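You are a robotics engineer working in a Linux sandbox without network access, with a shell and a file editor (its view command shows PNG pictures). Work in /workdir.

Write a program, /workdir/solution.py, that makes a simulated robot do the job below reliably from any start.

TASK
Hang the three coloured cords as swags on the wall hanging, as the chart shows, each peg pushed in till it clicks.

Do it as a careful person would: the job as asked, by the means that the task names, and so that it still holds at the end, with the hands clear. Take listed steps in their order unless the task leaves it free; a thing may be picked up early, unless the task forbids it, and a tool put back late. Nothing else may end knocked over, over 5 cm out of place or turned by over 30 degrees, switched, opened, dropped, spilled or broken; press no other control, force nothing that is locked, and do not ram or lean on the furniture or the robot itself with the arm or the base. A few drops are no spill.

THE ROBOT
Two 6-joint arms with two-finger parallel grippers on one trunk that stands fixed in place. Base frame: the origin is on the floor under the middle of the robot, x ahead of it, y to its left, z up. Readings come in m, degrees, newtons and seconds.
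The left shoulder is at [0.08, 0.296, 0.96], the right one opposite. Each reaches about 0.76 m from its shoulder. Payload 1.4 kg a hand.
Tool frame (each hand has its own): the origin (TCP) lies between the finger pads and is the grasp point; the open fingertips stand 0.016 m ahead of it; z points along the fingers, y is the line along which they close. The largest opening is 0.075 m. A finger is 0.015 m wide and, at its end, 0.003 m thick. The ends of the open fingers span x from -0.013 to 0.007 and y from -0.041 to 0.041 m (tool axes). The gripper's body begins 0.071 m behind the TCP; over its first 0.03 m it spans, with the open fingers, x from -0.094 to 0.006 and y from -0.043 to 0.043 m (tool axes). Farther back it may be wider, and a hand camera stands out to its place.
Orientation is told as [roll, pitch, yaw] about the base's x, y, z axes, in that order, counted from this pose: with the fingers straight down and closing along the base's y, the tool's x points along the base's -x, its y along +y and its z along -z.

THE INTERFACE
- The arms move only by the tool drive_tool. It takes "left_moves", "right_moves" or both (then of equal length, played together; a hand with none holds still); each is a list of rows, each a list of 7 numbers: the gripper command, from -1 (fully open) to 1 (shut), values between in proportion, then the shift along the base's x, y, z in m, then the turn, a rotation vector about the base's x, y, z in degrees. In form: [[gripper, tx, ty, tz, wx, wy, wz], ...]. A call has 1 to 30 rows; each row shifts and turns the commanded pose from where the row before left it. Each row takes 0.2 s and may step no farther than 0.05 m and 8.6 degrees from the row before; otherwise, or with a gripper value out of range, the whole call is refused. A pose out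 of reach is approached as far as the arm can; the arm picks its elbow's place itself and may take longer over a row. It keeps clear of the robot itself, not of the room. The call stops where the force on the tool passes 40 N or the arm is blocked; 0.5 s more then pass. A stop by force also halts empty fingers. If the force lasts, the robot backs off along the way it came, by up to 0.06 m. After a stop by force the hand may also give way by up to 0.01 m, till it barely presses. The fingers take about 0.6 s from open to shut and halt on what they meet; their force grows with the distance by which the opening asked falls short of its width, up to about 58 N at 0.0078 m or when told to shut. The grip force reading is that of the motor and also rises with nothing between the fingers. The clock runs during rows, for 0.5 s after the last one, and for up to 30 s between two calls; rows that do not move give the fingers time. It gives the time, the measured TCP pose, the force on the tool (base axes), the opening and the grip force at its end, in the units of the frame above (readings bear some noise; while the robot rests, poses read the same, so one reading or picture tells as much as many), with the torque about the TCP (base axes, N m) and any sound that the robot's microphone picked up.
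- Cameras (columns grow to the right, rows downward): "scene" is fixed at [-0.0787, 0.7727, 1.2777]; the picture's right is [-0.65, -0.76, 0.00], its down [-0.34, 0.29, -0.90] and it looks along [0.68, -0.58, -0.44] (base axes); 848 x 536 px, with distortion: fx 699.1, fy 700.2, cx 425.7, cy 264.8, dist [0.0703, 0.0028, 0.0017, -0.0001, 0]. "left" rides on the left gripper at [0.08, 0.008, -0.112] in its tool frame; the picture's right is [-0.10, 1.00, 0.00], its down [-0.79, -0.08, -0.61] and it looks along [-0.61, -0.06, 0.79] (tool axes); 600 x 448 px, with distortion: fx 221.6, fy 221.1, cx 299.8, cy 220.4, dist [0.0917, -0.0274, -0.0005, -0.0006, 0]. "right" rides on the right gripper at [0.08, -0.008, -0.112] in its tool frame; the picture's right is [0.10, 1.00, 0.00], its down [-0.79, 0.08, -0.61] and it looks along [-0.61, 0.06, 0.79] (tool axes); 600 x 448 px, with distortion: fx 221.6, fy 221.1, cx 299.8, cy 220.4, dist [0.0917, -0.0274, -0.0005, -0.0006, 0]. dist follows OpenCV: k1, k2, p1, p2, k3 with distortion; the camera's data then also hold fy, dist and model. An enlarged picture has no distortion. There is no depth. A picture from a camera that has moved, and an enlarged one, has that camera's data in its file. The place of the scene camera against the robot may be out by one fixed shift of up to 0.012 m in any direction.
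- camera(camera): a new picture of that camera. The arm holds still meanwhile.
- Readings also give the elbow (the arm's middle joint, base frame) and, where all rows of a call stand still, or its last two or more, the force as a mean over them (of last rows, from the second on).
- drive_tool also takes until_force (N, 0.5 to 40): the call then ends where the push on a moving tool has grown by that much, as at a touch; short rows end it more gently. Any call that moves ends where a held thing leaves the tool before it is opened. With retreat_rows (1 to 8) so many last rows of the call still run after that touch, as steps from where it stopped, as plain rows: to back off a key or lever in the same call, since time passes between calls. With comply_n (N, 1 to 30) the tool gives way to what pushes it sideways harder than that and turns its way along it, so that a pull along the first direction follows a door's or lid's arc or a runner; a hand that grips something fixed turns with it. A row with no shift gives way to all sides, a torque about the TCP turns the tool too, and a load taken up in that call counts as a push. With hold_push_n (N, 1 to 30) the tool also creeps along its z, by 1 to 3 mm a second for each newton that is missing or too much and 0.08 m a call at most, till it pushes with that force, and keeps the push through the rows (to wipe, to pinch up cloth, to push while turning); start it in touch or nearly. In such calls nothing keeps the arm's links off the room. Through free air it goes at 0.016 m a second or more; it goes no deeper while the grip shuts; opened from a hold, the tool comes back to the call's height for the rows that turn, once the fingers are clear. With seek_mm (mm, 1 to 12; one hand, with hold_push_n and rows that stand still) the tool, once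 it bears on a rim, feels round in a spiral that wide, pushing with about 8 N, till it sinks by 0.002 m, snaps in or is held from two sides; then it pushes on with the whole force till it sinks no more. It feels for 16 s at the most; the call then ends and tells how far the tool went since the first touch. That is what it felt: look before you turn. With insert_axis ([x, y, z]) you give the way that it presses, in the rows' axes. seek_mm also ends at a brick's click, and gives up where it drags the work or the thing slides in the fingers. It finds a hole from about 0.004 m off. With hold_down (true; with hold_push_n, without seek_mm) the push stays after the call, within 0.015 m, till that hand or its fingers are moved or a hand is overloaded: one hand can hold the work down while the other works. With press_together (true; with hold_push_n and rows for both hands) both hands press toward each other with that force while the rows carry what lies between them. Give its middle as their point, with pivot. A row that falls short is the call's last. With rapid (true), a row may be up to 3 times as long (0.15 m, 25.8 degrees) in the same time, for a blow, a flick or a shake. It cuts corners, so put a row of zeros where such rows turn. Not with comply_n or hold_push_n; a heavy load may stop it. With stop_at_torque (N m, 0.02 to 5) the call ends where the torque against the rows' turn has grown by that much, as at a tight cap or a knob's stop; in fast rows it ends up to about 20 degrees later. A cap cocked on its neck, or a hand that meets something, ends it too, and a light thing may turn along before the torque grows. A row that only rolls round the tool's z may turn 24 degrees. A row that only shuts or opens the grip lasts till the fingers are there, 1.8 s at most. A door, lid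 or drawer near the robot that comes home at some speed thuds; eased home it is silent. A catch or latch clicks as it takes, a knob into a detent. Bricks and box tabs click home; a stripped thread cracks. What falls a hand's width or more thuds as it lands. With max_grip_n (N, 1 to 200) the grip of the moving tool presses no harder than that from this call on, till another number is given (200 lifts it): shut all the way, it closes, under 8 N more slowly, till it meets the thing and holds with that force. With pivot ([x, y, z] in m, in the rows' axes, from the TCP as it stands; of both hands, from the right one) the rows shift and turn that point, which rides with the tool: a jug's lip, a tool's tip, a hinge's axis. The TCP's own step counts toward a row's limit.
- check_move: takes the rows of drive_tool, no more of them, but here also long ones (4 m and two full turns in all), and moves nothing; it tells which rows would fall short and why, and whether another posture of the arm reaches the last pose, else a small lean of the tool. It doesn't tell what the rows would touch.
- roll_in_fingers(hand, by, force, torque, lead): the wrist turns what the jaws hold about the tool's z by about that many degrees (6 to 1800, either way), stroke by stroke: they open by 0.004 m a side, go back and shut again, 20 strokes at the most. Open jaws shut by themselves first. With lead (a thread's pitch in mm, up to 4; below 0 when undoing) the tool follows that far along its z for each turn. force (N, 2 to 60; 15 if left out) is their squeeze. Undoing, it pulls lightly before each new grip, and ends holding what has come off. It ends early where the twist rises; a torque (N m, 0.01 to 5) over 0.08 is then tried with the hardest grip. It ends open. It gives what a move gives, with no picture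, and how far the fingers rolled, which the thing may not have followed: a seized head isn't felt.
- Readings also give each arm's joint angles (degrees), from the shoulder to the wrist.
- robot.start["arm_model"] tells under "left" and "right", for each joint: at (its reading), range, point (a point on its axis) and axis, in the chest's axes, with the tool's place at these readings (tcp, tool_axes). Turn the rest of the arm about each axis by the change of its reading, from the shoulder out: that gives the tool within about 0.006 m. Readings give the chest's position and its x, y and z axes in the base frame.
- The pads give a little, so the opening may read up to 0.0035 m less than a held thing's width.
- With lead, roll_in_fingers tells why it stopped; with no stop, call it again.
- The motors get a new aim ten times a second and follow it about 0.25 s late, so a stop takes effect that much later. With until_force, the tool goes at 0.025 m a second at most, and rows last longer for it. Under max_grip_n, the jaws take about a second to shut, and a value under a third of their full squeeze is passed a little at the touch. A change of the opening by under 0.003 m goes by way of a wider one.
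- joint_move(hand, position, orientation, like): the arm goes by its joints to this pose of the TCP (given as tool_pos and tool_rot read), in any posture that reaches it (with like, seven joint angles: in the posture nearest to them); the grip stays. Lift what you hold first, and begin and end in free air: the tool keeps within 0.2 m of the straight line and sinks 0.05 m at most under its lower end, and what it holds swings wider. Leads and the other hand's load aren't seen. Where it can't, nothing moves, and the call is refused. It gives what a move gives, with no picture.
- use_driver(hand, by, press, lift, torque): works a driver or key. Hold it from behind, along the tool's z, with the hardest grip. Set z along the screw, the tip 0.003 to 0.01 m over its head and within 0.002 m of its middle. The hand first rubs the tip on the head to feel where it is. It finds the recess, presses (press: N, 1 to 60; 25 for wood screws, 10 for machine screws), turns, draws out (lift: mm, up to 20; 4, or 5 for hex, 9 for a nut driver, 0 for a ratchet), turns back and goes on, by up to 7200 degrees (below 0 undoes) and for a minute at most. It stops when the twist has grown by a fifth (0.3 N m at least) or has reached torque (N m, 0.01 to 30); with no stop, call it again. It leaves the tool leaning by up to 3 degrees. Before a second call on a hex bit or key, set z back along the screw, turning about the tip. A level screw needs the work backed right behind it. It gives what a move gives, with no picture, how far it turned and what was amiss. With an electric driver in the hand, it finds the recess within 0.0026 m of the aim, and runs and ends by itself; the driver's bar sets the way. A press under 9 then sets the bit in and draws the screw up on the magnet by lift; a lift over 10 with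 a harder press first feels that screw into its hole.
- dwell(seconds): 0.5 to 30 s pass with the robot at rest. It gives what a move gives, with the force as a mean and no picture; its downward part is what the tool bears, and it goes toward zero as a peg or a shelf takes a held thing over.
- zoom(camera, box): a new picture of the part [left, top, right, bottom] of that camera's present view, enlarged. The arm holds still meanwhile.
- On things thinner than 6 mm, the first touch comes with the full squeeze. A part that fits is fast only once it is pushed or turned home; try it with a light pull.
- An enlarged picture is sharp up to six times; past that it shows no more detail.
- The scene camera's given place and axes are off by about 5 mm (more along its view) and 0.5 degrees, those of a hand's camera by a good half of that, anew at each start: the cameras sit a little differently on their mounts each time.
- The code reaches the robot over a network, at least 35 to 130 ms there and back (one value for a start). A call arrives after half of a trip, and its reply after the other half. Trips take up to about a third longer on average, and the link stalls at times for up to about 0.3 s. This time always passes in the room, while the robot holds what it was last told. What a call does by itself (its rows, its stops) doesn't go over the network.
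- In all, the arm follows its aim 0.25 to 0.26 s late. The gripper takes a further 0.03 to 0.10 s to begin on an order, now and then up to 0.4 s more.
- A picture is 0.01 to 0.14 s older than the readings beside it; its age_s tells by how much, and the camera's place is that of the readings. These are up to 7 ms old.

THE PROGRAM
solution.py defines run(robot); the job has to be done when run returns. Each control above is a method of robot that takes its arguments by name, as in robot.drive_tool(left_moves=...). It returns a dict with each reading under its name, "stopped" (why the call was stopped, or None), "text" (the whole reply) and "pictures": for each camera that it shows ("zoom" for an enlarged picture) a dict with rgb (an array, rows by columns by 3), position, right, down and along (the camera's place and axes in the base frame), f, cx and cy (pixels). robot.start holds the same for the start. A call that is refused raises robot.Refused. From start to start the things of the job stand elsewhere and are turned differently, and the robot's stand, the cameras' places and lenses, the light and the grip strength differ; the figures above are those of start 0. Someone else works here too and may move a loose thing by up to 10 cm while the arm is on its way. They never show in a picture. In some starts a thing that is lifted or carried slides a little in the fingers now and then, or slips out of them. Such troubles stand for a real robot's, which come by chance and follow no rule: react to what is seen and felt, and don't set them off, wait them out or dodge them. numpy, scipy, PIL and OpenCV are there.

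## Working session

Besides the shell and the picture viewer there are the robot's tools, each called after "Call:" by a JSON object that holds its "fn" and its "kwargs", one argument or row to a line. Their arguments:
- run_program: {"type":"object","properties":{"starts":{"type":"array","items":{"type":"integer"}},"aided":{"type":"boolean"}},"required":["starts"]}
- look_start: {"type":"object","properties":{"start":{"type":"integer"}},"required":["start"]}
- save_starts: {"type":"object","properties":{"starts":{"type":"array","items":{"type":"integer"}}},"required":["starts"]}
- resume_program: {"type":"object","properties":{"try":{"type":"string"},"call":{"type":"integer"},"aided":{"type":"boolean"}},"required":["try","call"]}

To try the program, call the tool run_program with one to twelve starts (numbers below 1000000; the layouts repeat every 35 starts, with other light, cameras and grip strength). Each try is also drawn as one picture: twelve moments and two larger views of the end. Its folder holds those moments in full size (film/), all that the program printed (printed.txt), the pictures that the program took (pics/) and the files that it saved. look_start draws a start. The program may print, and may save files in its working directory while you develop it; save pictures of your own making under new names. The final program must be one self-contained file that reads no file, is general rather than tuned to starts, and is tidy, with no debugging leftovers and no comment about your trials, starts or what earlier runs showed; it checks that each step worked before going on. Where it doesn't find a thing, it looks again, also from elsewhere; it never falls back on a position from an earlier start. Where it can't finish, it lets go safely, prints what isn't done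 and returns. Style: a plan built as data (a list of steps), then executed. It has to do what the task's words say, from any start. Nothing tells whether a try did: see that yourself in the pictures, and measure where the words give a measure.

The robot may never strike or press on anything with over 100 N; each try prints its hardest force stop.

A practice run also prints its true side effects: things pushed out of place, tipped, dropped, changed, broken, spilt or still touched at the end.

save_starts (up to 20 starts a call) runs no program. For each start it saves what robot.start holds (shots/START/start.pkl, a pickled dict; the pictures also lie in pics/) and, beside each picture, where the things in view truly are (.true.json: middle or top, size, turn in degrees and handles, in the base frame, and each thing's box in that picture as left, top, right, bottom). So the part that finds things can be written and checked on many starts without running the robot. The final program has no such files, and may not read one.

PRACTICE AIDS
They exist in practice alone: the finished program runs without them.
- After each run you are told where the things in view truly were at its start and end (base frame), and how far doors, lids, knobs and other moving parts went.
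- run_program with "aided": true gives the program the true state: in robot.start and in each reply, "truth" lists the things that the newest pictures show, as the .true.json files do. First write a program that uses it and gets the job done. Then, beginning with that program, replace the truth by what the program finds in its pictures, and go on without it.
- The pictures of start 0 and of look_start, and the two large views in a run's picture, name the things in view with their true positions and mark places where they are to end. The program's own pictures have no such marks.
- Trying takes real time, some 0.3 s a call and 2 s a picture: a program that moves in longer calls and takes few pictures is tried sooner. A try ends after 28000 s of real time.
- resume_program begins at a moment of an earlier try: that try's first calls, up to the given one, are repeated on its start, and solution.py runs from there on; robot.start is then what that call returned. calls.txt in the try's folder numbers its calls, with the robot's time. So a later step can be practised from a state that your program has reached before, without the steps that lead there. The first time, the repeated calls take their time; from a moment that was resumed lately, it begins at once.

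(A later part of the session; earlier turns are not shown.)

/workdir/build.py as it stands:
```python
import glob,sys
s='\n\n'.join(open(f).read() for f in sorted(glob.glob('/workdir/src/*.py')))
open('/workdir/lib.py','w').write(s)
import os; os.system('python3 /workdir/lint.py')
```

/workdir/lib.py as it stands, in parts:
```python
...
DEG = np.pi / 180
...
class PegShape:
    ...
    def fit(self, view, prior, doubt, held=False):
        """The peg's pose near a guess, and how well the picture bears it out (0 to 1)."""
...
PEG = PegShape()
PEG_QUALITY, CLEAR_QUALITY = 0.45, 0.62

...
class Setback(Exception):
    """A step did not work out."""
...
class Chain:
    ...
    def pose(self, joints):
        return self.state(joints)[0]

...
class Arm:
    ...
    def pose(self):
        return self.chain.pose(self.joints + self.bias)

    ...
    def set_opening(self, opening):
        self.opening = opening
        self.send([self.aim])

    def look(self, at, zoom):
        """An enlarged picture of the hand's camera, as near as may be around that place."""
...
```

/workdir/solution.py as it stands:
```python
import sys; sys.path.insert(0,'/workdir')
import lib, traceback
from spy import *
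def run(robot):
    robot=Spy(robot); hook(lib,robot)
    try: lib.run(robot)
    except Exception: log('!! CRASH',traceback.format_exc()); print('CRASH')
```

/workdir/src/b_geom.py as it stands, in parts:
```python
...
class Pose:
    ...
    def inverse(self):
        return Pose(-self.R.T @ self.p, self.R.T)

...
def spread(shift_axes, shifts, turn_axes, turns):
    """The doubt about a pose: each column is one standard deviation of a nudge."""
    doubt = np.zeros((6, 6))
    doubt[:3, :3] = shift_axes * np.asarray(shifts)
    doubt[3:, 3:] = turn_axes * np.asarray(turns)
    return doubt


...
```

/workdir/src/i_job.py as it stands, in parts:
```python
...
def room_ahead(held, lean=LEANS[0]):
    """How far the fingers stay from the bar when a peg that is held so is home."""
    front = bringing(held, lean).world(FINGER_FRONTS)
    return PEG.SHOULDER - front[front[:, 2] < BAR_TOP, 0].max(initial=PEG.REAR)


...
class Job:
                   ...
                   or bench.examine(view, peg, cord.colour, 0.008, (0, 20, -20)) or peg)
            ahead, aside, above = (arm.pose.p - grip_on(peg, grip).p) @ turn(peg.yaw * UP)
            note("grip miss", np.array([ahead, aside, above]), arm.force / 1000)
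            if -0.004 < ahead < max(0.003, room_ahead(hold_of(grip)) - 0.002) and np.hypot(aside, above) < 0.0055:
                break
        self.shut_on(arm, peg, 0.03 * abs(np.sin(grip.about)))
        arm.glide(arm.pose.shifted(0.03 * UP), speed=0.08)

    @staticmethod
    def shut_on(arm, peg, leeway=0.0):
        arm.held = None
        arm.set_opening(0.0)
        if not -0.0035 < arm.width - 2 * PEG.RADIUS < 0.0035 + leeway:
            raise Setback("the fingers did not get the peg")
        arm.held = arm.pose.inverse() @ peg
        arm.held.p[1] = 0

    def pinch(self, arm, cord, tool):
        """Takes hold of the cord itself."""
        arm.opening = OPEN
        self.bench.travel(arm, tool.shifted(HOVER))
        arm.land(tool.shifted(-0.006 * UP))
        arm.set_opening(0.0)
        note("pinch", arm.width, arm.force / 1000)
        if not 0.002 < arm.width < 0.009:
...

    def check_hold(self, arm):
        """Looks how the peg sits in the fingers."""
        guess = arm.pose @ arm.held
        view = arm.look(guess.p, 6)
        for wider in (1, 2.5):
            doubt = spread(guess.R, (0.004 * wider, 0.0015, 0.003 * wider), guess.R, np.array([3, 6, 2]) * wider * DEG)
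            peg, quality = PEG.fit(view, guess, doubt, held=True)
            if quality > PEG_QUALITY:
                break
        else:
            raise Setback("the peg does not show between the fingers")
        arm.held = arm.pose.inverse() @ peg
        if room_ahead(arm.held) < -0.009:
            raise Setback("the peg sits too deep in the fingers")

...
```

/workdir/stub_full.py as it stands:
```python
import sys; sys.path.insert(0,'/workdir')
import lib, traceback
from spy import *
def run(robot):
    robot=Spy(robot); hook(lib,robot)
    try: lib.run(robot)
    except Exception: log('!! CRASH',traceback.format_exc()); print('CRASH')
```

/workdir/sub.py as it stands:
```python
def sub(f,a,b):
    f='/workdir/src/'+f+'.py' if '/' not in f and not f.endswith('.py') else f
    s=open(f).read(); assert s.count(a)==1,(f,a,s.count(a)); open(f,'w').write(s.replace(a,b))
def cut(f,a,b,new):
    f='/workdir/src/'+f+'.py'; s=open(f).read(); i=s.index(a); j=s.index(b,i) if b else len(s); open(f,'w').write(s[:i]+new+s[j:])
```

View /workdir/v/a.png

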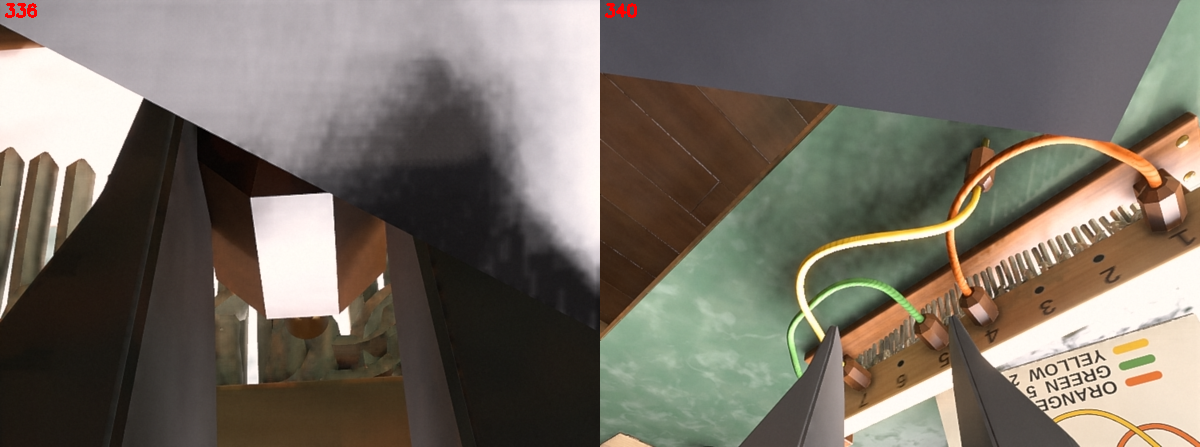

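```bash
cd /workdir && cat > /tmp/p.py <<'EOF'
import sys; sys.path.insert(0,'/workdir')
from sub import *
cut('i_job','''    def check_hold(self, arm):''','''        if room_ahead(arm.held) < -0.009:''','''    def check_hold(self, arm):
        """Looks how the peg sits in the fingers. It may be partly hidden if it is where it is felt to be."""
        guess = arm.pose @ arm.held
        view, fits = arm.look(guess.p, 6), []
        for wider in (1, 2.5):
            doubt = spread(guess.R, (0.004 * wider, 0.0015, 0.003 * wider), guess.R, np.array([3, 6, 2]) * wider * DEG)
            fits.append(PEG.fit(view, guess, doubt, held=True))
            if fits[-1][1] > PEG_QUALITY:
                break
        peg, quality = fits[-1] if fits[-1][1] > PEG_QUALITY else fits[0]
        if quality < (HIDDEN_QUALITY if self.feels_peg(arm) else PEG_QUALITY):
            raise Setback("the peg does not show between the fingers")
        arm.held = arm.pose.inverse() @ peg
''')
sub('i_job','''    @staticmethod
    def shut_on(arm, peg, leeway=0.0):
        arm.held = None
        arm.set_opening(0.0)
        if not -0.0035 < arm.width - 2 * PEG.RADIUS < 0.0035 + leeway:
''','''    @staticmethod
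    def feels_peg(arm, leeway=0.0):
        return -0.0035 < arm.width - 2 * PEG.RADIUS < 0.0035 + leeway

    def shut_on(self, arm, peg, leeway=0.0):
        arm.held = None
        arm.set_opening(0.0)
        if not self.feels_peg(arm, leeway):
''')
sub('d_peg','PEG_QUALITY, CLEAR_QUALITY = 0.45, 0.62','HIDDEN_QUALITY, PEG_QUALITY, CLEAR_QUALITY = 0.3, 0.45, 0.62')
EOF
cat sub.py; python3 /tmp/p.py; grep -n "def check_hold" -A 20 src/i_job.py; python3 build.py; cp stub_full.py solution.py
```

```text
def sub(f,a,b):
    f='/workdir/src/'+f+'.py' if '/' not in f and not f.endswith('.py') else f
    s=open(f).read(); assert s.count(a)==1,(f,a,s.count(a)); open(f,'w').write(s.replace(a,b))
def cut(f,a,b,new):
    f='/workdir/src/'+f+'.py'; s=open(f).read(); i=s.index(a); j=s.index(b,i) if b else len(s); open(f,'w').write(s[:i]+new+s[j:])
250:    def check_hold(self, arm):
251-        """Looks how the peg sits in the fingers. It may be partly hidden if it is where it is felt to be."""
252-        guess = arm.pose @ arm.held
253-        view, fits = arm.look(guess.p, 6), []
254-        for wider in (1, 2.5):
255-            doubt = spread(guess.R, (0.004 * wider, 0.0015, 0.003 * wider), guess.R, np.array([3, 6, 2]) * wider * DEG)
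256-            fits.append(PEG.fit(view, guess, doubt, held=True))
257-            if fits[-1][1] > PEG_QUALITY:
258-                break
259-        peg, quality = fits[-1] if fits[-1][1] > PEG_QUALITY else fits[0]
260-        if quality < (HIDDEN_QUALITY if self.feels_peg(arm) else PEG_QUALITY):
261-            raise Setback("the peg does not show between the fingers")
262-        arm.held = arm.pose.inverse() @ peg
263-        if room_ahead(arm.held) < -0.009:
264-            raise Setback("the peg sits too deep in the fingers")
265-
266-    # ---- moving a peg that lies badly
267-
268-    def resting_places(self, cord, peg, number):
269-        """Places on the table to which that peg could be shifted, the nearest first."""
270-        stand = self.bench.stand
```

Call:
{"fn": "run_program", "kwargs": {
  "starts": [720,721,722,724,725,726,727,728,729,730,710,745]
}}

```text
start 720: the program ran to its end; ended at 380 s after 264 calls; force stops 0; side effects: none; picture: runs/034_start720/film.png
truly, at the start (base frame, m): orange swag cord middle [0.521, 0.467, 0.725]; orange cord peg middle [0.583, 0.521, 0.73], turned -80.0 degrees; orange cord peg middle [0.597, 0.438, 0.73], turned -80.0 degrees; green swag cord middle [0.572, -0.197, 0.725]; green cord peg middle [0.614, -0.127, 0.73], turned -62.0 degrees; green cord peg middle [0.654, -0.201, 0.73], turned -62.0 degrees; yellow swag cord middle [0.421, -0.209, 0.724]; yellow cord peg middle [0.513, -0.146, 0.73], turned -93.0 degrees; yellow cord peg middle [0.505, -0.282, 0.73], turned -93.0 degrees; brown kit mailer left front ear middle [0.423, -0.516, 0.721], turned to -0.0 degrees (shut 90.0, open 0.0); brown kit mailer left inner wall middle [0.505, -0.443, 0.721], turned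 to 0.0 degrees (shut 90.0, open 0.0); brown kit mailer left wall top middle [0.505, -0.475, 0.721], turned to 0.0 degrees (shut 90.0, open 0.0); brown kit mailer left outer wall middle [0.505, -0.507, 0.721], turned to -0.0 degrees (shut 90.0, open 0.0); brown kit mailer front wall middle [0.422, -0.63, 0.721], turned to 0.0 degrees (shut 90.0, open 0.0); bead tin middle [0.585, -0.36, 0.73], turned -90.0 degrees; brown kit mailer middle [0.505, -0.63, 0.721], turned -90.0 degrees
truly, at the end (base frame, m): orange swag cord middle [0.444, 0.25, 0.812]; orange cord peg middle [0.507, 0.314, 0.825], turned -90.0 degrees; orange cord peg middle [0.507, 0.182, 0.825], turned -90.0 degrees; green swag cord middle [0.444, 0.071, 0.811]; green cord peg middle [0.507, 0.138, 0.825], turned -89.0 degrees; green cord peg middle [0.507, 0.006, 0.825], turned -90.0 degrees; yellow swag cord middle [0.435, 0.158, 0.811]; yellow cord peg middle [0.507, 0.27, 0.825], turned -90.0 degrees; yellow cord peg middle [0.507, 0.05, 0.825], turned -90.0 degrees; brown kit mailer left front ear middle [0.423, -0.516, 0.721], turned to -0.0 degrees (shut 90.0, open 0.0); brown kit mailer front wall middle [0.422, -0.63, 0.721], turned to 0.0 degrees (shut 90.0, open 0.0); brown kit mailer left wall top middle [0.505, -0.475, 0.721], turned to 0.0 degrees (shut 90.0, open 0.0); brown kit mailer left inner wall middle [0.505, -0.443, 0.721], turned to 0.0 degrees (shut 90.0, open 0.0); brown kit mailer left outer wall middle [0.505, -0.507, 0.721], turned to -0.0 degrees (shut 90.0, open 0.0); brown kit mailer middle [0.505, -0.63, 0.721], turned -90.0 degrees; brown kit mailer left back ear middle [0.587, -0.516, 0.721], turned to 0.0 degrees (shut 90.0, open 0.0)
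truly, parts that move: brown kit mailer left front ear turns from 90 (shut) to 0 (open) degrees: -0 at the start, -0 to -0 on the way, -0 at the end; brown kit mailer left inner wall turns from 90 (shut) to 0 (open) degrees: 0 at the start, 0 to 0 on the way, 0 at the end; brown kit mailer left wall top turns from 90 (shut) to 0 (open) degrees: 0 at the start, 0 to 0 on the way, 0 at the end; brown kit mailer left outer wall turns from 90 (shut) to 0 (open) degrees: -0 at the start, -0 to -0 on the way, -0 at the end; brown kit mailer front wall turns from 90 (shut) to 0 (open) degrees: 0 at the start, 0 to 0 on the way, 0 at the end; brown kit mailer right front ear turns from 90 (shut) to 0 (open) degrees: -0 at the start, -0 to -0 on the way, -0 at the end; brown kit mailer left back ear turns from 90 (shut) to 0 (open) degrees: 0 at the start, 0 to 0 on the way, 0 at the end; brown kit mailer left lid wing turns from 90 (shut) to 0 (open) degrees: 0 at the start, 0 to 0 on the way, 0 at the end
All three swags hang, and every peg has clicked.

start 721: the program ran to its end; ended at 406 s after 264 calls; force stops 0; side effects: none; picture: runs/034_start721/film.png
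truly, at the start (base frame, m): orange swag cord middle [0.358, 0.293, 0.725]; orange cord peg middle [0.434, 0.323, 0.73], turned -99.0 degrees; orange cord peg middle [0.421, 0.24, 0.73], turned -99.0 degrees; green swag cord middle [0.652, -0.198, 0.725]; green cord peg middle [0.719, -0.246, 0.73], turned -94.0 degrees; yellow swag cord middle [0.493, -0.204, 0.729]; yellow cord peg middle [0.571, -0.12, 0.73], turned -83.0 degrees; yellow cord peg middle [0.588, -0.255, 0.73], turned -83.0 degrees; brown kit mailer left front ear middle [0.373, -0.616, 0.721], turned to -0.0 degrees (shut 90.0, open 0.0); brown kit mailer left inner wall middle [0.455, -0.543, 0.721], turned to 0.0 degrees (shut 90.0, open 0.0); brown kit mailer left wall top middle [0.455, -0.575, 0.721], turned to 0.0 degrees (shut 90.0, open 0.0); brown kit mailer left outer wall middle [0.455, -0.607, 0.721], turned to -0.0 degrees (shut 90.0, open 0.0); bead tin middle [0.535, -0.46, 0.73], turned -90.0 degrees; brown kit mailer front wall middle [0.372, -0.73, 0.721], turned to 0.0 degrees (shut 90.0, open 0.0); brown kit mailer left back ear middle [0.537, -0.616, 0.721], turned to 0.0 degrees (shut 90.0, open 0.0); brown kit mailer middle [0.455, -0.73, 0.721], turned -90.0 degrees
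truly, at the end (base frame, m): orange swag cord middle [0.394, 0.149, 0.814]; orange cord peg middle [0.457, 0.214, 0.825], turned -90.0 degrees; orange cord peg middle [0.457, 0.082, 0.825], turned -90.0 degrees; green swag cord middle [0.395, -0.029, 0.811]; green cord peg middle [0.457, 0.038, 0.825], turned -90.0 degrees; green cord peg middle [0.457, -0.094, 0.825], turned -90.0 degrees; yellow swag cord middle [0.386, 0.058, 0.814]; yellow cord peg middle [0.457, 0.17, 0.825], turned -90.0 degrees; yellow cord peg middle [0.457, -0.05, 0.825], turned -90.0 degrees; brown kit mailer left front ear middle [0.373, -0.616, 0.721], turned to -0.0 degrees (shut 90.0, open 0.0); brown kit mailer left inner wall middle [0.455, -0.543, 0.721], turned to 0.0 degrees (shut 90.0, open 0.0); brown kit mailer left wall top middle [0.455, -0.575, 0.721], turned to 0.0 degrees (shut 90.0, open 0.0); brown kit mailer left outer wall middle [0.455, -0.607, 0.721], turned to -0.0 degrees (shut 90.0, open 0.0); bead tin middle [0.535, -0.46, 0.73], turned -90.0 degrees; brown kit mailer front wall middle [0.372, -0.73, 0.721], turned to 0.0 degrees (shut 90.0, open 0.0); brown kit mailer left back ear middle [0.537, -0.616, 0.721], turned to 0.0 degrees (shut 90.0, open 0.0)
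truly, parts that move: brown kit mailer left front ear turns from 90 (shut) to 0 (open) degrees: -0 at the start, -0 to -0 on the way, -0 at the end; brown kit mailer left inner wall turns from 90 (shut) to 0 (open) degrees: 0 at the start, 0 to 0 on the way, 0 at the end; brown kit mailer left wall top turns from 90 (shut) to 0 (open) degrees: 0 at the start, 0 to 0 on the way, 0 at the end; brown kit mailer left outer wall turns from 90 (shut) to 0 (open) degrees: -0 at the start, -0 to -0 on the way, -0 at the end; brown kit mailer front wall turns from 90 (shut) to 0 (open) degrees: 0 at the start, 0 to 0 on the way, 0 at the end; brown kit mailer left back ear turns from 90 (shut) to 0 (open) degrees: 0 at the start, 0 to 0 on the way, 0 at the end; brown kit mailer left lid wing turns from 90 (shut) to 0 (open) degrees: 0 at the start, 0 to 0 on the way, 0 at the end
All three swags hang, and every peg has clicked.

start 722: the program ran to its end; ended at 388 s after 255 calls; force stops 0; side effects: none; picture: runs/034_start722/film.png
truly, at the start (base frame, m): orange swag cord middle [0.458, 0.495, 0.725]; orange cord peg middle [0.539, 0.487, 0.73], turned -127.0 degrees; orange cord peg middle [0.489, 0.42, 0.73], turned -127.0 degrees; green swag cord middle [0.577, -0.137, 0.725]; green cord peg middle [0.651, -0.104, 0.73], turned -97.0 degrees; green cord peg middle [0.641, -0.187, 0.73], turned -97.0 degrees; yellow swag cord middle [0.359, -0.135, 0.724]; yellow cord peg middle [0.469, -0.116, 0.73], turned -118.0 degrees; yellow cord peg middle [0.406, -0.237, 0.73], turned -118.0 degrees; brown kit mailer left front ear middle [0.373, -0.516, 0.721], turned to -0.0 degrees (shut 90.0, open 0.0); brown kit mailer left inner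 wall middle [0.455, -0.443, 0.721], turned to 0.0 degrees (shut 90.0, open 0.0); brown kit mailer left wall top middle [0.455, -0.475, 0.721], turned to 0.0 degrees (shut 90.0, open 0.0); brown kit mailer left outer wall middle [0.455, -0.507, 0.721], turned to -0.0 degrees (shut 90.0, open 0.0); brown kit mailer front wall middle [0.372, -0.63, 0.721], turned to 0.0 degrees (shut 90.0, open 0.0); bead tin middle [0.535, -0.36, 0.73], turned -90.0 degrees; brown kit mailer middle [0.455, -0.63, 0.721], turned -90.0 degrees
truly, at the end (base frame, m): orange swag cord middle [0.395, 0.25, 0.811]; orange cord peg middle [0.457, 0.314, 0.825], turned -90.0 degrees; orange cord peg middle [0.457, 0.182, 0.825], turned -90.0 degrees; green swag cord middle [0.395, 0.07, 0.811]; green cord peg middle [0.457, 0.138, 0.825], turned -89.0 degrees; green cord peg middle [0.457, 0.006, 0.825], turned -90.0 degrees; yellow swag cord middle [0.385, 0.162, 0.811]; yellow cord peg middle [0.457, 0.27, 0.825], turned -90.0 degrees; yellow cord peg middle [0.457, 0.05, 0.825], turned -90.0 degrees; brown kit mailer left front ear middle [0.373, -0.516, 0.721], turned to -0.0 degrees (shut 90.0, open 0.0); brown kit mailer front wall middle [0.372, -0.63, 0.721], turned to 0.0 degrees (shut 90.0, open 0.0); brown kit mailer left outer wall middle [0.455, -0.507, 0.721], turned to -0.0 degrees (shut 90.0, open 0.0); brown kit mailer left wall top middle [0.455, -0.475, 0.721], turned to 0.0 degrees (shut 90.0, open 0.0); brown kit mailer left inner wall middle [0.455, -0.443, 0.721], turned to 0.0 degrees (shut 90.0, open 0.0); brown kit mailer middle [0.455, -0.63, 0.721], turned -90.0 degrees; brown kit mailer right front ear middle [0.373, -0.744, 0.721], turned to -0.0 degrees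 (shut 90.0, open 0.0)
truly, parts that move: brown kit mailer left front ear turns from 90 (shut) to 0 (open) degrees: -0 at the start, -0 to -0 on the way, -0 at the end; brown kit mailer left inner wall turns from 90 (shut) to 0 (open) degrees: 0 at the start, 0 to 0 on the way, 0 at the end; brown kit mailer left wall top turns from 90 (shut) to 0 (open) degrees: 0 at the start, 0 to 0 on the way, 0 at the end; brown kit mailer left outer wall turns from 90 (shut) to 0 (open) degrees: -0 at the start, -0 to -0 on the way, -0 at the end; brown kit mailer front wall turns from 90 (shut) to 0 (open) degrees: 0 at the start, 0 to 0 on the way, 0 at the end; brown kit mailer left back ear turns from 90 (shut) to 0 (open) degrees: 0 at the start, 0 to 0 on the way, 0 at the end; brown kit mailer right front ear turns from 90 (shut) to 0 (open) degrees: -0 at the start, -0 to -0 on the way, -0 at the end; brown kit mailer left lid wing turns from 90 (shut) to 0 (open) degrees: 0 at the start, 0 to 0 on the way, 0 at the end
All three swags hang, and every peg has clicked.

start 724: the program ran to its end; ended at 386 s after 261 calls; force stops 0; side effects: none; picture: runs/034_start724/film.png
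truly, at the start (base frame, m): orange swag cord middle [0.453, 0.476, 0.725]; orange cord peg middle [0.499, 0.544, 0.73], turned -65.0 degrees; orange cord peg middle [0.535, 0.468, 0.73], turned -65.0 degrees; green swag cord middle [0.591, -0.177, 0.725]; green cord peg middle [0.656, -0.226, 0.73], turned -96.0 degrees; yellow swag cord middle [0.406, -0.141, 0.724]; yellow cord peg middle [0.506, -0.092, 0.73], turned -101.0 degrees; yellow cord peg middle [0.479, -0.225, 0.73], turned -101.0 degrees; brown kit mailer left front ear middle [0.423, -0.516, 0.721], turned to -0.0 degrees (shut 90.0, open 0.0); brown kit mailer left inner wall middle [0.505, -0.443, 0.721], turned to 0.0 degrees (shut 90.0, open 0.0); brown kit mailer left wall top middle [0.505, -0.475, 0.721], turned to 0.0 degrees (shut 90.0, open 0.0); brown kit mailer left outer wall middle [0.505, -0.507, 0.721], turned to -0.0 degrees (shut 90.0, open 0.0); brown kit mailer front wall middle [0.422, -0.63, 0.721], turned to 0.0 degrees (shut 90.0, open 0.0); bead tin middle [0.585, -0.36, 0.73], turned -90.0 degrees; brown kit mailer middle [0.505, -0.63, 0.721], turned -90.0 degrees; brown kit mailer left back ear middle [0.587, -0.516, 0.721], turned to 0.0 degrees (shut 90.0, open 0.0)
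truly, at the end (base frame, m): orange swag cord middle [0.444, 0.25, 0.812]; orange cord peg middle [0.507, 0.314, 0.825], turned -90.0 degrees; orange cord peg middle [0.507, 0.182, 0.825], turned -90.0 degrees; green swag cord middle [0.444, 0.071, 0.811]; green cord peg middle [0.507, 0.138, 0.825], turned -89.0 degrees; green cord peg middle [0.507, 0.006, 0.825], turned -90.0 degrees; yellow swag cord middle [0.435, 0.162, 0.811]; yellow cord peg middle [0.507, 0.27, 0.825], turned -90.0 degrees; yellow cord peg middle [0.507, 0.05, 0.825], turned -90.0 degrees; brown kit mailer left front ear middle [0.423, -0.516, 0.721], turned to -0.0 degrees (shut 90.0, open 0.0); brown kit mailer front wall middle [0.422, -0.63, 0.721], turned to 0.0 degrees (shut 90.0, open 0.0); brown kit mailer left wall top middle [0.505, -0.475, 0.721], turned to 0.0 degrees (shut 90.0, open 0.0); brown kit mailer left outer wall middle [0.505, -0.507, 0.721], turned to -0.0 degrees (shut 90.0, open 0.0); brown kit mailer left inner wall middle [0.505, -0.443, 0.721], turned to 0.0 degrees (shut 90.0, open 0.0); brown kit mailer middle [0.505, -0.63, 0.721], turned -90.0 degrees; brown kit mailer right front ear middle [0.423, -0.744, 0.721], turned to -0.0 degrees (shut 90.0, open 0.0)
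truly, parts that move: brown kit mailer left front ear turns from 90 (shut) to 0 (open) degrees: -0 at the start, -0 to -0 on the way, -0 at the end; brown kit mailer left inner wall turns from 90 (shut) to 0 (open) degrees: 0 at the start, 0 to 0 on the way, 0 at the end; brown kit mailer left wall top turns from 90 (shut) to 0 (open) degrees: 0 at the start, 0 to 0 on the way, 0 at the end; brown kit mailer left outer wall turns from 90 (shut) to 0 (open) degrees: -0 at the start, -0 to -0 on the way, -0 at the end; brown kit mailer front wall turns from 90 (shut) to 0 (open) degrees: 0 at the start, 0 to 0 on the way, 0 at the end; brown kit mailer left back ear turns from 90 (shut) to 0 (open) degrees: 0 at the start, 0 to 0 on the way, 0 at the end; brown kit mailer right front ear turns from 90 (shut) to 0 (open) degrees: -0 at the start, -0 to -0 on the way, -0 at the end; brown kit mailer left lid wing turns from 90 (shut) to 0 (open) degrees: 0 at the start, 0 to 0 on the way, 0 at the end
All three swags hang, and every peg has clicked.

start 725: the program ran to its end; ended at 378 s after 260 calls; force stops 0; side effects: none; picture: runs/034_start725/film.png
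truly, at the start (base frame, m): orange swag cord middle [0.425, 0.272, 0.725]; orange cord peg middle [0.483, 0.33, 0.73], turned -76.0 degrees; orange cord peg middle [0.504, 0.249, 0.73], turned -76.0 degrees; green swag cord middle [0.496, -0.389, 0.725]; green cord peg middle [0.554, -0.331, 0.73], turned -76.0 degrees; green cord peg middle [0.574, -0.413, 0.73], turned -76.0 degrees; yellow swag cord middle [0.272, -0.325, 0.714]; yellow cord peg middle [0.341, -0.239, 0.73], turned -77.0 degrees; yellow cord peg middle [0.371, -0.372, 0.73], turned -77.0 degrees; brown kit mailer left front ear middle [0.373, -0.716, 0.721], turned to -0.0 degrees (shut 90.0, open 0.0); brown kit mailer left inner wall middle [0.455, -0.643, 0.721], turned to 0.0 degrees (shut 90.0, open 0.0); brown kit mailer left wall top middle [0.455, -0.675, 0.721], turned to 0.0 degrees (shut 90.0, open 0.0); bead tin middle [0.535, -0.56, 0.73], turned -90.0 degrees; brown kit mailer left outer wall middle [0.455, -0.707, 0.721], turned to -0.0 degrees (shut 90.0, open 0.0)
truly, at the end (base frame, m): orange swag cord middle [0.395, 0.05, 0.811]; orange cord peg middle [0.457, 0.114, 0.825], turned -90.0 degrees; orange cord peg middle [0.457, -0.018, 0.825], turned -90.0 degrees; green swag cord middle [0.394, -0.13, 0.811]; green cord peg middle [0.457, -0.062, 0.825], turned -90.0 degrees; green cord peg middle [0.457, -0.194, 0.825], turned -90.0 degrees; yellow swag cord middle [0.385, -0.042, 0.811]; yellow cord peg middle [0.457, 0.07, 0.825], turned -89.0 degrees; yellow cord peg middle [0.457, -0.15, 0.825], turned -90.0 degrees; brown kit mailer left inner wall middle [0.455, -0.643, 0.721], turned to 0.0 degrees (shut 90.0, open 0.0); bead tin middle [0.535, -0.56, 0.73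], turned -90.0 degrees; brown kit mailer left wall top middle [0.455, -0.675, 0.721], turned to 0.0 degrees (shut 90.0, open 0.0); brown kit mailer left front ear middle [0.373, -0.716, 0.721], turned to -0.0 degrees (shut 90.0, open 0.0); brown kit mailer left outer wall middle [0.455, -0.707, 0.721], turned to -0.0 degrees (shut 90.0, open 0.0)
truly, parts that move: brown kit mailer left front ear turns from 90 (shut) to 0 (open) degrees: -0 at the start, -0 to -0 on the way, -0 at the end; brown kit mailer left inner wall turns from 90 (shut) to 0 (open) degrees: 0 at the start, 0 to 0 on the way, 0 at the end; brown kit mailer left wall top turns from 90 (shut) to 0 (open) degrees: 0 at the start, 0 to 0 on the way, 0 at the end; brown kit mailer left outer wall turns from 90 (shut) to 0 (open) degrees: -0 at the start, -0 to -0 on the way, -0 at the end; brown kit mailer left back ear turns from 90 (shut) to 0 (open) degrees: 0 at the start, 0 to 0 on the way, 0 at the end; brown kit mailer left lid wing turns from 90 (shut) to 0 (open) degrees: 0 at the start, 0 to 0 on the way, 0 at the end
All three swags hang, and every peg has clicked.

start 726: the program ran to its end; ended at 398 s after 261 calls; force stops 0; side effects: none; picture: runs/034_start726/film.png
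truly, at the start (base frame, m): orange swag cord middle [0.558, 0.478, 0.725]; orange cord peg middle [0.624, 0.526, 0.73], turned -85.0 degrees; orange cord peg middle [0.632, 0.442, 0.73], turned -85.0 degrees; green swag cord middle [0.581, -0.192, 0.725]; green cord peg middle [0.613, -0.117, 0.73], turned -54.0 degrees; green cord peg middle [0.663, -0.185, 0.73], turned -54.0 degrees; yellow swag cord middle [0.386, -0.126, 0.724]; yellow cord peg middle [0.498, -0.125, 0.73], turned -127.0 degrees; yellow cord peg middle [0.416, -0.234, 0.73], turned -127.0 degrees; brown kit mailer left front ear middle [0.373, -0.516, 0.721], turned to -0.0 degrees (shut 90.0, open 0.0); brown kit mailer left inner wall middle [0.455, -0.443, 0.721], turned to 0.0 degrees (shut 90.0, open 0.0); brown kit mailer left wall top middle [0.455, -0.475, 0.721], turned to 0.0 degrees (shut 90.0, open 0.0); brown kit mailer left outer wall middle [0.455, -0.507, 0.721], turned to -0.0 degrees (shut 90.0, open 0.0); brown kit mailer front wall middle [0.372, -0.63, 0.721], turned to 0.0 degrees (shut 90.0, open 0.0); bead tin middle [0.535, -0.36, 0.73], turned -90.0 degrees; brown kit mailer middle [0.455, -0.63, 0.721], turned -90.0 degrees
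truly, at the end (base frame, m): orange swag cord middle [0.394, 0.249, 0.811]; orange cord peg middle [0.457, 0.314, 0.825], turned -90.0 degrees; orange cord peg middle [0.457, 0.182, 0.825], turned -90.0 degrees; green swag cord middle [0.395, 0.07, 0.811]; green cord peg middle [0.457, 0.138, 0.825], turned -90.0 degrees; green cord peg middle [0.457, 0.006, 0.825], turned -90.0 degrees; yellow swag cord middle [0.385, 0.162, 0.811]; yellow cord peg middle [0.457, 0.27, 0.825], turned -90.0 degrees; yellow cord peg middle [0.457, 0.05, 0.825], turned -90.0 degrees; brown kit mailer left front ear middle [0.373, -0.516, 0.721], turned to -0.0 degrees (shut 90.0, open 0.0); brown kit mailer front wall middle [0.372, -0.63, 0.721], turned to 0.0 degrees (shut 90.0, open 0.0); brown kit mailer left wall top middle [0.455, -0.475, 0.721], turned to 0.0 degrees (shut 90.0, open 0.0); brown kit mailer left outer wall middle [0.455, -0.507, 0.721], turned to -0.0 degrees (shut 90.0, open 0.0); brown kit mailer left inner wall middle [0.455, -0.443, 0.721], turned to 0.0 degrees (shut 90.0, open 0.0); brown kit mailer middle [0.455, -0.63, 0.721], turned -90.0 degrees; brown kit mailer left back ear middle [0.537, -0.516, 0.721], turned to 0.0 degrees (shut 90.0, open 0.0)
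truly, parts that move: brown kit mailer left front ear turns from 90 (shut) to 0 (open) degrees: -0 at the start, -0 to -0 on the way, -0 at the end; brown kit mailer left inner wall turns from 90 (shut) to 0 (open) degrees: 0 at the start, 0 to 0 on the way, 0 at the end; brown kit mailer left wall top turns from 90 (shut) to 0 (open) degrees: 0 at the start, 0 to 0 on the way, 0 at the end; brown kit mailer left outer wall turns from 90 (shut) to 0 (open) degrees: -0 at the start, -0 to -0 on the way, -0 at the end; brown kit mailer front wall turns from 90 (shut) to 0 (open) degrees: 0 at the start, 0 to 0 on the way, 0 at the end; brown kit mailer left back ear turns from 90 (shut) to 0 (open) degrees: 0 at the start, 0 to 0 on the way, 0 at the end; brown kit mailer left lid wing turns from 90 (shut) to 0 (open) degrees: 0 at the start, 0 to 0 on the way, 0 at the end
All three swags hang, and every peg has clicked.

start 727: the program ran to its end; ended at 393 s after 272 calls; force stops 0; side effects: none; picture: runs/034_start727/film.png
truly, at the start (base frame, m): orange swag cord middle [0.435, 0.485, 0.725]; orange cord peg middle [0.493, 0.543, 0.73], turned -76.0 degrees; orange cord peg middle [0.514, 0.462, 0.73], turned -76.0 degrees; green swag cord middle [0.655, -0.023, 0.725]; green cord peg middle [0.718, 0.029, 0.73], turned -82.0 degrees; green cord peg middle [0.73, -0.054, 0.73], turned -82.0 degrees; yellow swag cord middle [0.428, -0.182, 0.724]; yellow cord peg middle [0.528, -0.134, 0.73], turned -102.0 degrees; yellow cord peg middle [0.5, -0.267, 0.73], turned -102.0 degrees; brown kit mailer left front ear middle [0.423, -0.516, 0.721], turned to -0.0 degrees (shut 90.0, open 0.0); brown kit mailer left inner wall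 middle [0.505, -0.443, 0.721], turned to 0.0 degrees (shut 90.0, open 0.0); brown kit mailer left wall top middle [0.505, -0.475, 0.721], turned to 0.0 degrees (shut 90.0, open 0.0); brown kit mailer left outer wall middle [0.505, -0.507, 0.721], turned to -0.0 degrees (shut 90.0, open 0.0); brown kit mailer front wall middle [0.422, -0.63, 0.721], turned to 0.0 degrees (shut 90.0, open 0.0); bead tin middle [0.585, -0.36, 0.73], turned -90.0 degrees; brown kit mailer middle [0.505, -0.63, 0.721], turned -90.0 degrees
truly, at the end (base frame, m): orange swag cord middle [0.444, 0.25, 0.811]; orange cord peg middle [0.507, 0.314, 0.825], turned -90.0 degrees; orange cord peg middle [0.507, 0.182, 0.825], turned -90.0 degrees; green swag cord middle [0.445, 0.07, 0.811]; green cord peg middle [0.507, 0.138, 0.825], turned -89.0 degrees; green cord peg middle [0.507, 0.006, 0.825], turned -90.0 degrees; yellow swag cord middle [0.435, 0.162, 0.811]; yellow cord peg middle [0.507, 0.27, 0.825], turned -90.0 degrees; yellow cord peg middle [0.507, 0.05, 0.825], turned -90.0 degrees; brown kit mailer left front ear middle [0.423, -0.516, 0.721], turned to -0.0 degrees (shut 90.0, open 0.0); brown kit mailer front wall middle [0.422, -0.63, 0.721], turned to 0.0 degrees (shut 90.0, open 0.0); brown kit mailer left wall top middle [0.505, -0.475, 0.721], turned to 0.0 degrees (shut 90.0, open 0.0); brown kit mailer left outer wall middle [0.505, -0.507, 0.721], turned to -0.0 degrees (shut 90.0, open 0.0); brown kit mailer left inner wall middle [0.505, -0.443, 0.721], turned to 0.0 degrees (shut 90.0, open 0.0); brown kit mailer middle [0.505, -0.63, 0.721], turned -90.0 degrees; brown kit mailer right front ear middle [0.423, -0.744, 0.721], turned to -0.0 degrees (shut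 90.0, open 0.0)
truly, parts that move: brown kit mailer left front ear turns from 90 (shut) to 0 (open) degrees: -0 at the start, -0 to -0 on the way, -0 at the end; brown kit mailer left inner wall turns from 90 (shut) to 0 (open) degrees: 0 at the start, 0 to 0 on the way, 0 at the end; brown kit mailer left wall top turns from 90 (shut) to 0 (open) degrees: 0 at the start, 0 to 0 on the way, 0 at the end; brown kit mailer left outer wall turns from 90 (shut) to 0 (open) degrees: -0 at the start, -0 to -0 on the way, -0 at the end; brown kit mailer front wall turns from 90 (shut) to 0 (open) degrees: 0 at the start, 0 to 0 on the way, 0 at the end; brown kit mailer right front ear turns from 90 (shut) to 0 (open) degrees: -0 at the start, -0 to -0 on the way, -0 at the end; brown kit mailer left back ear turns from 90 (shut) to 0 (open) degrees: 0 at the start, 0 to 0 on the way, 0 at the end; brown kit mailer left lid wing turns from 90 (shut) to 0 (open) degrees: 0 at the start, 0 to 0 on the way, 0 at the end
All three swags hang, and every peg has clicked.

start 728: the program ran to its end; ended at 408 s after 279 calls; force stops 0; side effects: none; picture: runs/034_start728/film.png
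truly, at the start (base frame, m): orange swag cord middle [0.557, 0.281, 0.725]; orange cord peg middle [0.626, 0.324, 0.73], turned -89.0 degrees; orange cord peg middle [0.628, 0.24, 0.73], turned -89.0 degrees; green swag cord middle [0.69, -0.209, 0.725]; green cord peg middle [0.762, -0.171, 0.73], turned -93.0 degrees; green cord peg middle [0.757, -0.255, 0.73], turned -93.0 degrees; yellow swag cord middle [0.305, -0.323, 0.723]; yellow cord peg middle [0.411, -0.291, 0.73], turned -111.0 degrees; yellow cord peg middle [0.363, -0.418, 0.73], turned -111.0 degrees
truly, at the end (base frame, m): orange swag cord middle [0.395, 0.05, 0.811]; orange cord peg middle [0.457, 0.114, 0.825], turned -90.0 degrees; orange cord peg middle [0.457, -0.018, 0.825], turned -90.0 degrees; green swag cord middle [0.395, -0.13, 0.811]; green cord peg middle [0.457, -0.062, 0.825], turned -90.0 degrees; green cord peg middle [0.457, -0.194, 0.825], turned -90.0 degrees; yellow swag cord middle [0.385, -0.042, 0.811]; yellow cord peg middle [0.457, 0.07, 0.825], turned -90.0 degrees; yellow cord peg middle [0.457, -0.15, 0.825], turned -90.0 degrees; brown kit mailer left inner wall middle [0.455, -0.643, 0.721], turned to 0.0 degrees (shut 90.0, open 0.0); brown kit mailer left front ear middle [0.373, -0.716, 0.721], turned to -0.0 degrees (shut 90.0, open 0.0); bead tin middle [0.535, -0.56, 0.73], turned -90.0 degrees; brown kit mailer left wall top middle [0.455, -0.675, 0.721], turned to 0.0 degrees (shut 90.0, open 0.0); brown kit mailer left outer wall middle [0.455, -0.707, 0.721], turned to -0.0 degrees (shut 90.0, open 0.0)
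truly, parts that move: brown kit mailer left inner wall turns from 90 (shut) to 0 (open) degrees: 0 at the start, 0 to 0 on the way, 0 at the end; brown kit mailer left front ear turns from 90 (shut) to 0 (open) degrees: -0 at the start, -0 to -0 on the way, -0 at the end; brown kit mailer left wall top turns from 90 (shut) to 0 (open) degrees: 0 at the start, 0 to 0 on the way, 0 at the end; brown kit mailer left outer wall turns from 90 (shut) to 0 (open) degrees: -0 at the start, -0 to -0 on the way, -0 at the end; brown kit mailer left back ear turns from 90 (shut) to 0 (open) degrees: 0 at the start, 0 to 0 on the way, 0 at the end; brown kit mailer left lid wing turns from 90 (shut) to 0 (open) degrees: 0 at the start, 0 to 0 on the way, 0 at the end
All three swags hang, and every peg has clicked.

start 729: the program ran to its end; ended at 422 s after 295 calls; force stops 0; side effects: none; picture: runs/034_start729/film.png
truly, at the start (base frame, m): orange swag cord middle [0.54, 0.387, 0.725]; orange cord peg middle [0.616, 0.417, 0.73], turned -99.0 degrees; orange cord peg middle [0.603, 0.334, 0.73], turned -99.0 degrees; green swag cord middle [0.616, -0.177, 0.725]; green cord peg middle [0.697, -0.165, 0.73], turned -113.0 degrees; green cord peg middle [0.664, -0.243, 0.73], turned -113.0 degrees; yellow swag cord middle [0.326, -0.22, 0.724]; yellow cord peg middle [0.374, -0.12, 0.73], turned -63.0 degrees; yellow cord peg middle [0.436, -0.241, 0.73], turned -63.0 degrees; brown kit mailer left front ear middle [0.373, -0.566, 0.721], turned to -0.0 degrees (shut 90.0, open 0.0); brown kit mailer left inner wall middle [0.455, -0.493, 0.721], turned to 0.0 degrees (shut 90.0, open 0.0); brown kit mailer left wall top middle [0.455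, -0.525, 0.721], turned to 0.0 degrees (shut 90.0, open 0.0); brown kit mailer left outer wall middle [0.455, -0.557, 0.721], turned to -0.0 degrees (shut 90.0, open 0.0); bead tin middle [0.535, -0.41, 0.73], turned -90.0 degrees; brown kit mailer front wall middle [0.372, -0.68, 0.721], turned to 0.0 degrees (shut 90.0, open 0.0); brown kit mailer left back ear middle [0.537, -0.566, 0.721], turned to 0.0 degrees (shut 90.0, open 0.0)
truly, at the end (base frame, m): orange swag cord middle [0.395, 0.2, 0.811]; orange cord peg middle [0.457, 0.264, 0.825], turned -90.0 degrees; orange cord peg middle [0.457, 0.132, 0.825], turned -90.0 degrees; green swag cord middle [0.394, 0.021, 0.811]; green cord peg middle [0.457, 0.088, 0.825], turned -90.0 degrees; green cord peg middle [0.457, -0.044, 0.825], turned -90.0 degrees; yellow swag cord middle [0.385, 0.108, 0.811]; yellow cord peg middle [0.457, 0.22, 0.825], turned -90.0 degrees; yellow cord peg middle [0.457, 0.0, 0.825], turned -90.0 degrees; brown kit mailer left front ear middle [0.373, -0.566, 0.721], turned to -0.0 degrees (shut 90.0, open 0.0); brown kit mailer left inner wall middle [0.455, -0.493, 0.721], turned to 0.0 degrees (shut 90.0, open 0.0); brown kit mailer left wall top middle [0.455, -0.525, 0.721], turned to 0.0 degrees (shut 90.0, open 0.0); brown kit mailer left outer wall middle [0.455, -0.557, 0.721], turned to -0.0 degrees (shut 90.0, open 0.0); brown kit mailer front wall middle [0.372, -0.68, 0.721], turned to 0.0 degrees (shut 90.0, open 0.0); bead tin middle [0.535, -0.41, 0.73], turned -90.0 degrees; brown kit mailer left back ear middle [0.537, -0.566, 0.721], turned to 0.0 degrees (shut 90.0, open 0.0)
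truly, parts that move: brown kit mailer left front ear turns from 90 (shut) to 0 (open) degrees: -0 at the start, -0 to -0 on the way, -0 at the end; brown kit mailer left inner wall turns from 90 (shut) to 0 (open) degrees: 0 at the start, 0 to 0 on the way, 0 at the end; brown kit mailer left wall top turns from 90 (shut) to 0 (open) degrees: 0 at the start, 0 to 0 on the way, 0 at the end; brown kit mailer left outer wall turns from 90 (shut) to 0 (open) degrees: -0 at the start, -0 to -0 on the way, -0 at the end; brown kit mailer front wall turns from 90 (shut) to 0 (open) degrees: 0 at the start, 0 to 0 on the way, 0 at the end; brown kit mailer left back ear turns from 90 (shut) to 0 (open) degrees: 0 at the start, 0 to 0 on the way, 0 at the end; brown kit mailer left lid wing turns from 90 (shut) to 0 (open) degrees: 0 at the start, 0 to 0 on the way, 0 at the end
All three swags hang, and every peg has clicked.

start 730: the program ran to its end; ended at 371 s after 258 calls; force stops 0; side effects: none; picture: runs/034_start730/film.png
truly, at the start (base frame, m): orange swag cord middle [0.378, 0.298, 0.725]; orange cord peg middle [0.458, 0.315, 0.73], turned -109.0 degrees; orange cord peg middle [0.431, 0.235, 0.73], turned -109.0 degrees; green swag cord middle [0.614, -0.298, 0.725]; green cord peg middle [0.653, -0.227, 0.73], turned -59.0 degrees; green cord peg middle [0.696, -0.299, 0.73], turned -59.0 degrees; yellow swag cord middle [0.284, -0.349, 0.718]; yellow cord peg middle [0.345, -0.256, 0.73], turned -71.0 degrees; yellow cord peg middle [0.388, -0.385, 0.73], turned -71.0 degrees
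truly, at the end (base frame, m): orange swag cord middle [0.395, 0.05, 0.811]; orange cord peg middle [0.457, 0.114, 0.825], turned -90.0 degrees; orange cord peg middle [0.457, -0.018, 0.825], turned -90.0 degrees; green swag cord middle [0.395, -0.13, 0.811]; green cord peg middle [0.457, -0.194, 0.825], turned -90.0 degrees; yellow swag cord middle [0.385, -0.042, 0.811]; yellow cord peg middle [0.457, 0.07, 0.825], turned -89.0 degrees; yellow cord peg middle [0.457, -0.15, 0.825], turned -90.0 degrees; brown kit mailer left inner wall middle [0.455, -0.643, 0.721], turned to 0.0 degrees (shut 90.0, open 0.0); brown kit mailer left front ear middle [0.373, -0.716, 0.721], turned to -0.0 degrees (shut 90.0, open 0.0); bead tin middle [0.535, -0.56, 0.73], turned -90.0 degrees; brown kit mailer left wall top middle [0.455, -0.675, 0.721], turned to 0.0 degrees (shut 90.0, open 0.0); brown kit mailer left outer wall middle [0.455, -0.707, 0.721], turned to -0.0 degrees (shut 90.0, open 0.0)
truly, parts that move: brown kit mailer left inner wall turns from 90 (shut) to 0 (open) degrees: 0 at the start, 0 to 0 on the way, 0 at the end; brown kit mailer left front ear turns from 90 (shut) to 0 (open) degrees: -0 at the start, -0 to -0 on the way, -0 at the end; brown kit mailer left wall top turns from 90 (shut) to 0 (open) degrees: 0 at the start, 0 to 0 on the way, 0 at the end; brown kit mailer left outer wall turns from 90 (shut) to 0 (open) degrees: -0 at the start, -0 to -0 on the way, -0 at the end; brown kit mailer left lid wing turns from 90 (shut) to 0 (open) degrees: 0 at the start, 0 to 0 on the way, 0 at the end; brown kit mailer left back ear turns from 90 (shut) to 0 (open) degrees: 0 at the start, 0 to 0 on the way, 0 at the end
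All three swags hang, and every peg has clicked.

start 710: the program ran to its end; ended at 707 s after 464 calls; force stops 0; side effects: none; picture: runs/034_start710/film.png
truly, at the start (base frame, m): orange swag cord middle [0.124, 0.624, 0.725]; orange cord peg middle [0.094, 0.7, 0.73], turned -9.0 degrees; orange cord peg middle [0.177, 0.687, 0.73], turned -9.0 degrees; green swag cord middle [0.595, 0.215, 0.725]; green cord peg middle [0.651, 0.273, 0.73], turned -12.0 degrees; yellow swag cord middle [0.512, 0.109, 0.724]; yellow cord peg middle [0.472, 0.213, 0.73], turned -17.0 degrees; yellow cord peg middle [0.602, 0.173, 0.73], turned -17.0 degrees; brown kit mailer left front ear middle [0.735, -0.136, 0.721], turned to -0.0 degrees (shut 90.0, open 0.0)
truly, at the end (base frame, m): orange swag cord middle [0.212, 0.417, 0.81]; orange cord peg middle [0.207, 0.51, 0.825], turned -45.0 degrees; orange cord peg middle [0.3, 0.416, 0.825], turned -45.0 degrees; green swag cord middle [0.334, 0.297, 0.811]; green cord peg middle [0.332, 0.385, 0.825], turned -44.0 degrees; yellow swag cord middle [0.284, 0.315, 0.764]; yellow cord peg middle [0.394, 0.323, 0.825], turned 135.0 degrees; yellow cord peg middle [0.22, 0.441, 0.73], turned -165.0 degrees; swag chart middle [0.508, 0.611, 0.822], turned -57.0 degrees
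truly, parts that move: brown kit mailer left front ear turns from 90 (shut) to 0 (open) degrees: -0 at the start, -0 to -0 on the way, -0 at the end; brown kit mailer left inner wall turns from 90 (shut) to 0 (open) degrees: 0 at the start, 0 to 0 on the way, 0 at the end; brown kit mailer left wall top turns from 90 (shut) to 0 (open) degrees: 0 at the start, 0 to 0 on the way, 0 at the end; brown kit mailer left back ear turns from 90 (shut) to 0 (open) degrees: 0 at the start, 0 to 0 on the way, 0 at the end; brown kit mailer left outer wall turns from 90 (shut) to 0 (open) degrees: -0 at the start, -0 to -0 on the way, -0 at the end
hang the first end of the yellow cord: the peg sits askew in the fingers
hang the first end of the yellow cord: the left arm fell short of [0.2  0.43 0.83]
hang the first end of the yellow cord: the yellow cord lies where no hand gets at it
hang the first end of the yellow cord: the yellow cord lies where no hand gets at it
hang the second end of the yellow cord: the left arm fell short of [0.2  0.43 0.83]
finish the yellow cord: the peg sits askew in the fingers
finish the yellow cord: the peg sits askew in the fingers
finish the yellow cord: the left arm fell short of [0.2  0.42 0.85]
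finish the yellow cord: the left arm fell short of [0.2  0.34 0.98]
check the swags: the left arm fell short of [0.27 0.34 0.98]
check the swags: the left arm fell short of [0.27 0.34 0.98]
clear the hands: the left arm fell short of [0.28 0.49 1.05]
clear the hands: the left arm fell short of [0.28 0.49 1.05]
Not done: the yellow peg is not in hole 2; could not clear the hands

start 745: the program ran to its end; ended at 589 s after 381 calls; force stops 0; side effects: none; picture: runs/034_start745/film.png
truly, at the start (base frame, m): orange swag cord middle [0.124, 0.624, 0.725]; orange cord peg middle [0.094, 0.7, 0.73], turned -9.0 degrees; orange cord peg middle [0.177, 0.687, 0.73], turned -9.0 degrees; green swag cord middle [0.595, 0.215, 0.725]; green cord peg middle [0.569, 0.291, 0.73], turned -12.0 degrees; green cord peg middle [0.651, 0.273, 0.73], turned -12.0 degrees; yellow swag cord middle [0.512, 0.109, 0.724]; yellow cord peg middle [0.472, 0.213, 0.73], turned -17.0 degrees; yellow cord peg middle [0.602, 0.173, 0.73], turned -17.0 degrees; brown kit mailer left front ear middle [0.735, -0.136, 0.721], turned to -0.0 degrees (shut 90.0, open 0.0)
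truly, at the end (base frame, m): orange swag cord middle [0.211, 0.417, 0.811]; orange cord peg middle [0.207, 0.51, 0.825], turned -45.0 degrees; orange cord peg middle [0.3, 0.416, 0.825], turned -45.0 degrees; green swag cord middle [0.332, 0.298, 0.812]; green cord peg middle [0.332, 0.385, 0.825], turned -45.0 degrees; green cord peg middle [0.425, 0.292, 0.825], turned -45.0 degrees; yellow swag cord middle [0.264, 0.351, 0.812]; yellow cord peg middle [0.238, 0.479, 0.825], turned -45.0 degrees; yellow cord peg middle [0.394, 0.323, 0.825], turned -45.0 degrees; swag chart middle [0.508, 0.611, 0.822], turned -57.0 degrees
truly, parts that move: brown kit mailer left front ear turns from 90 (shut) to 0 (open) degrees: -0 at the start, -0 to -0 on the way, -0 at the end; brown kit mailer left inner wall turns from 90 (shut) to 0 (open) degrees: 0 at the start, 0 to 0 on the way, 0 at the end; brown kit mailer left wall top turns from 90 (shut) to 0 (open) degrees: 0 at the start, 0 to 0 on the way, 0 at the end; brown kit mailer left back ear turns from 90 (shut) to 0 (open) degrees: 0 at the start, 0 to 0 on the way, 0 at the end; brown kit mailer left outer wall turns from 90 (shut) to 0 (open) degrees: -0 at the start, -0 to -0 on the way, -0 at the end
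All three swags hang, and every peg has clicked.
```

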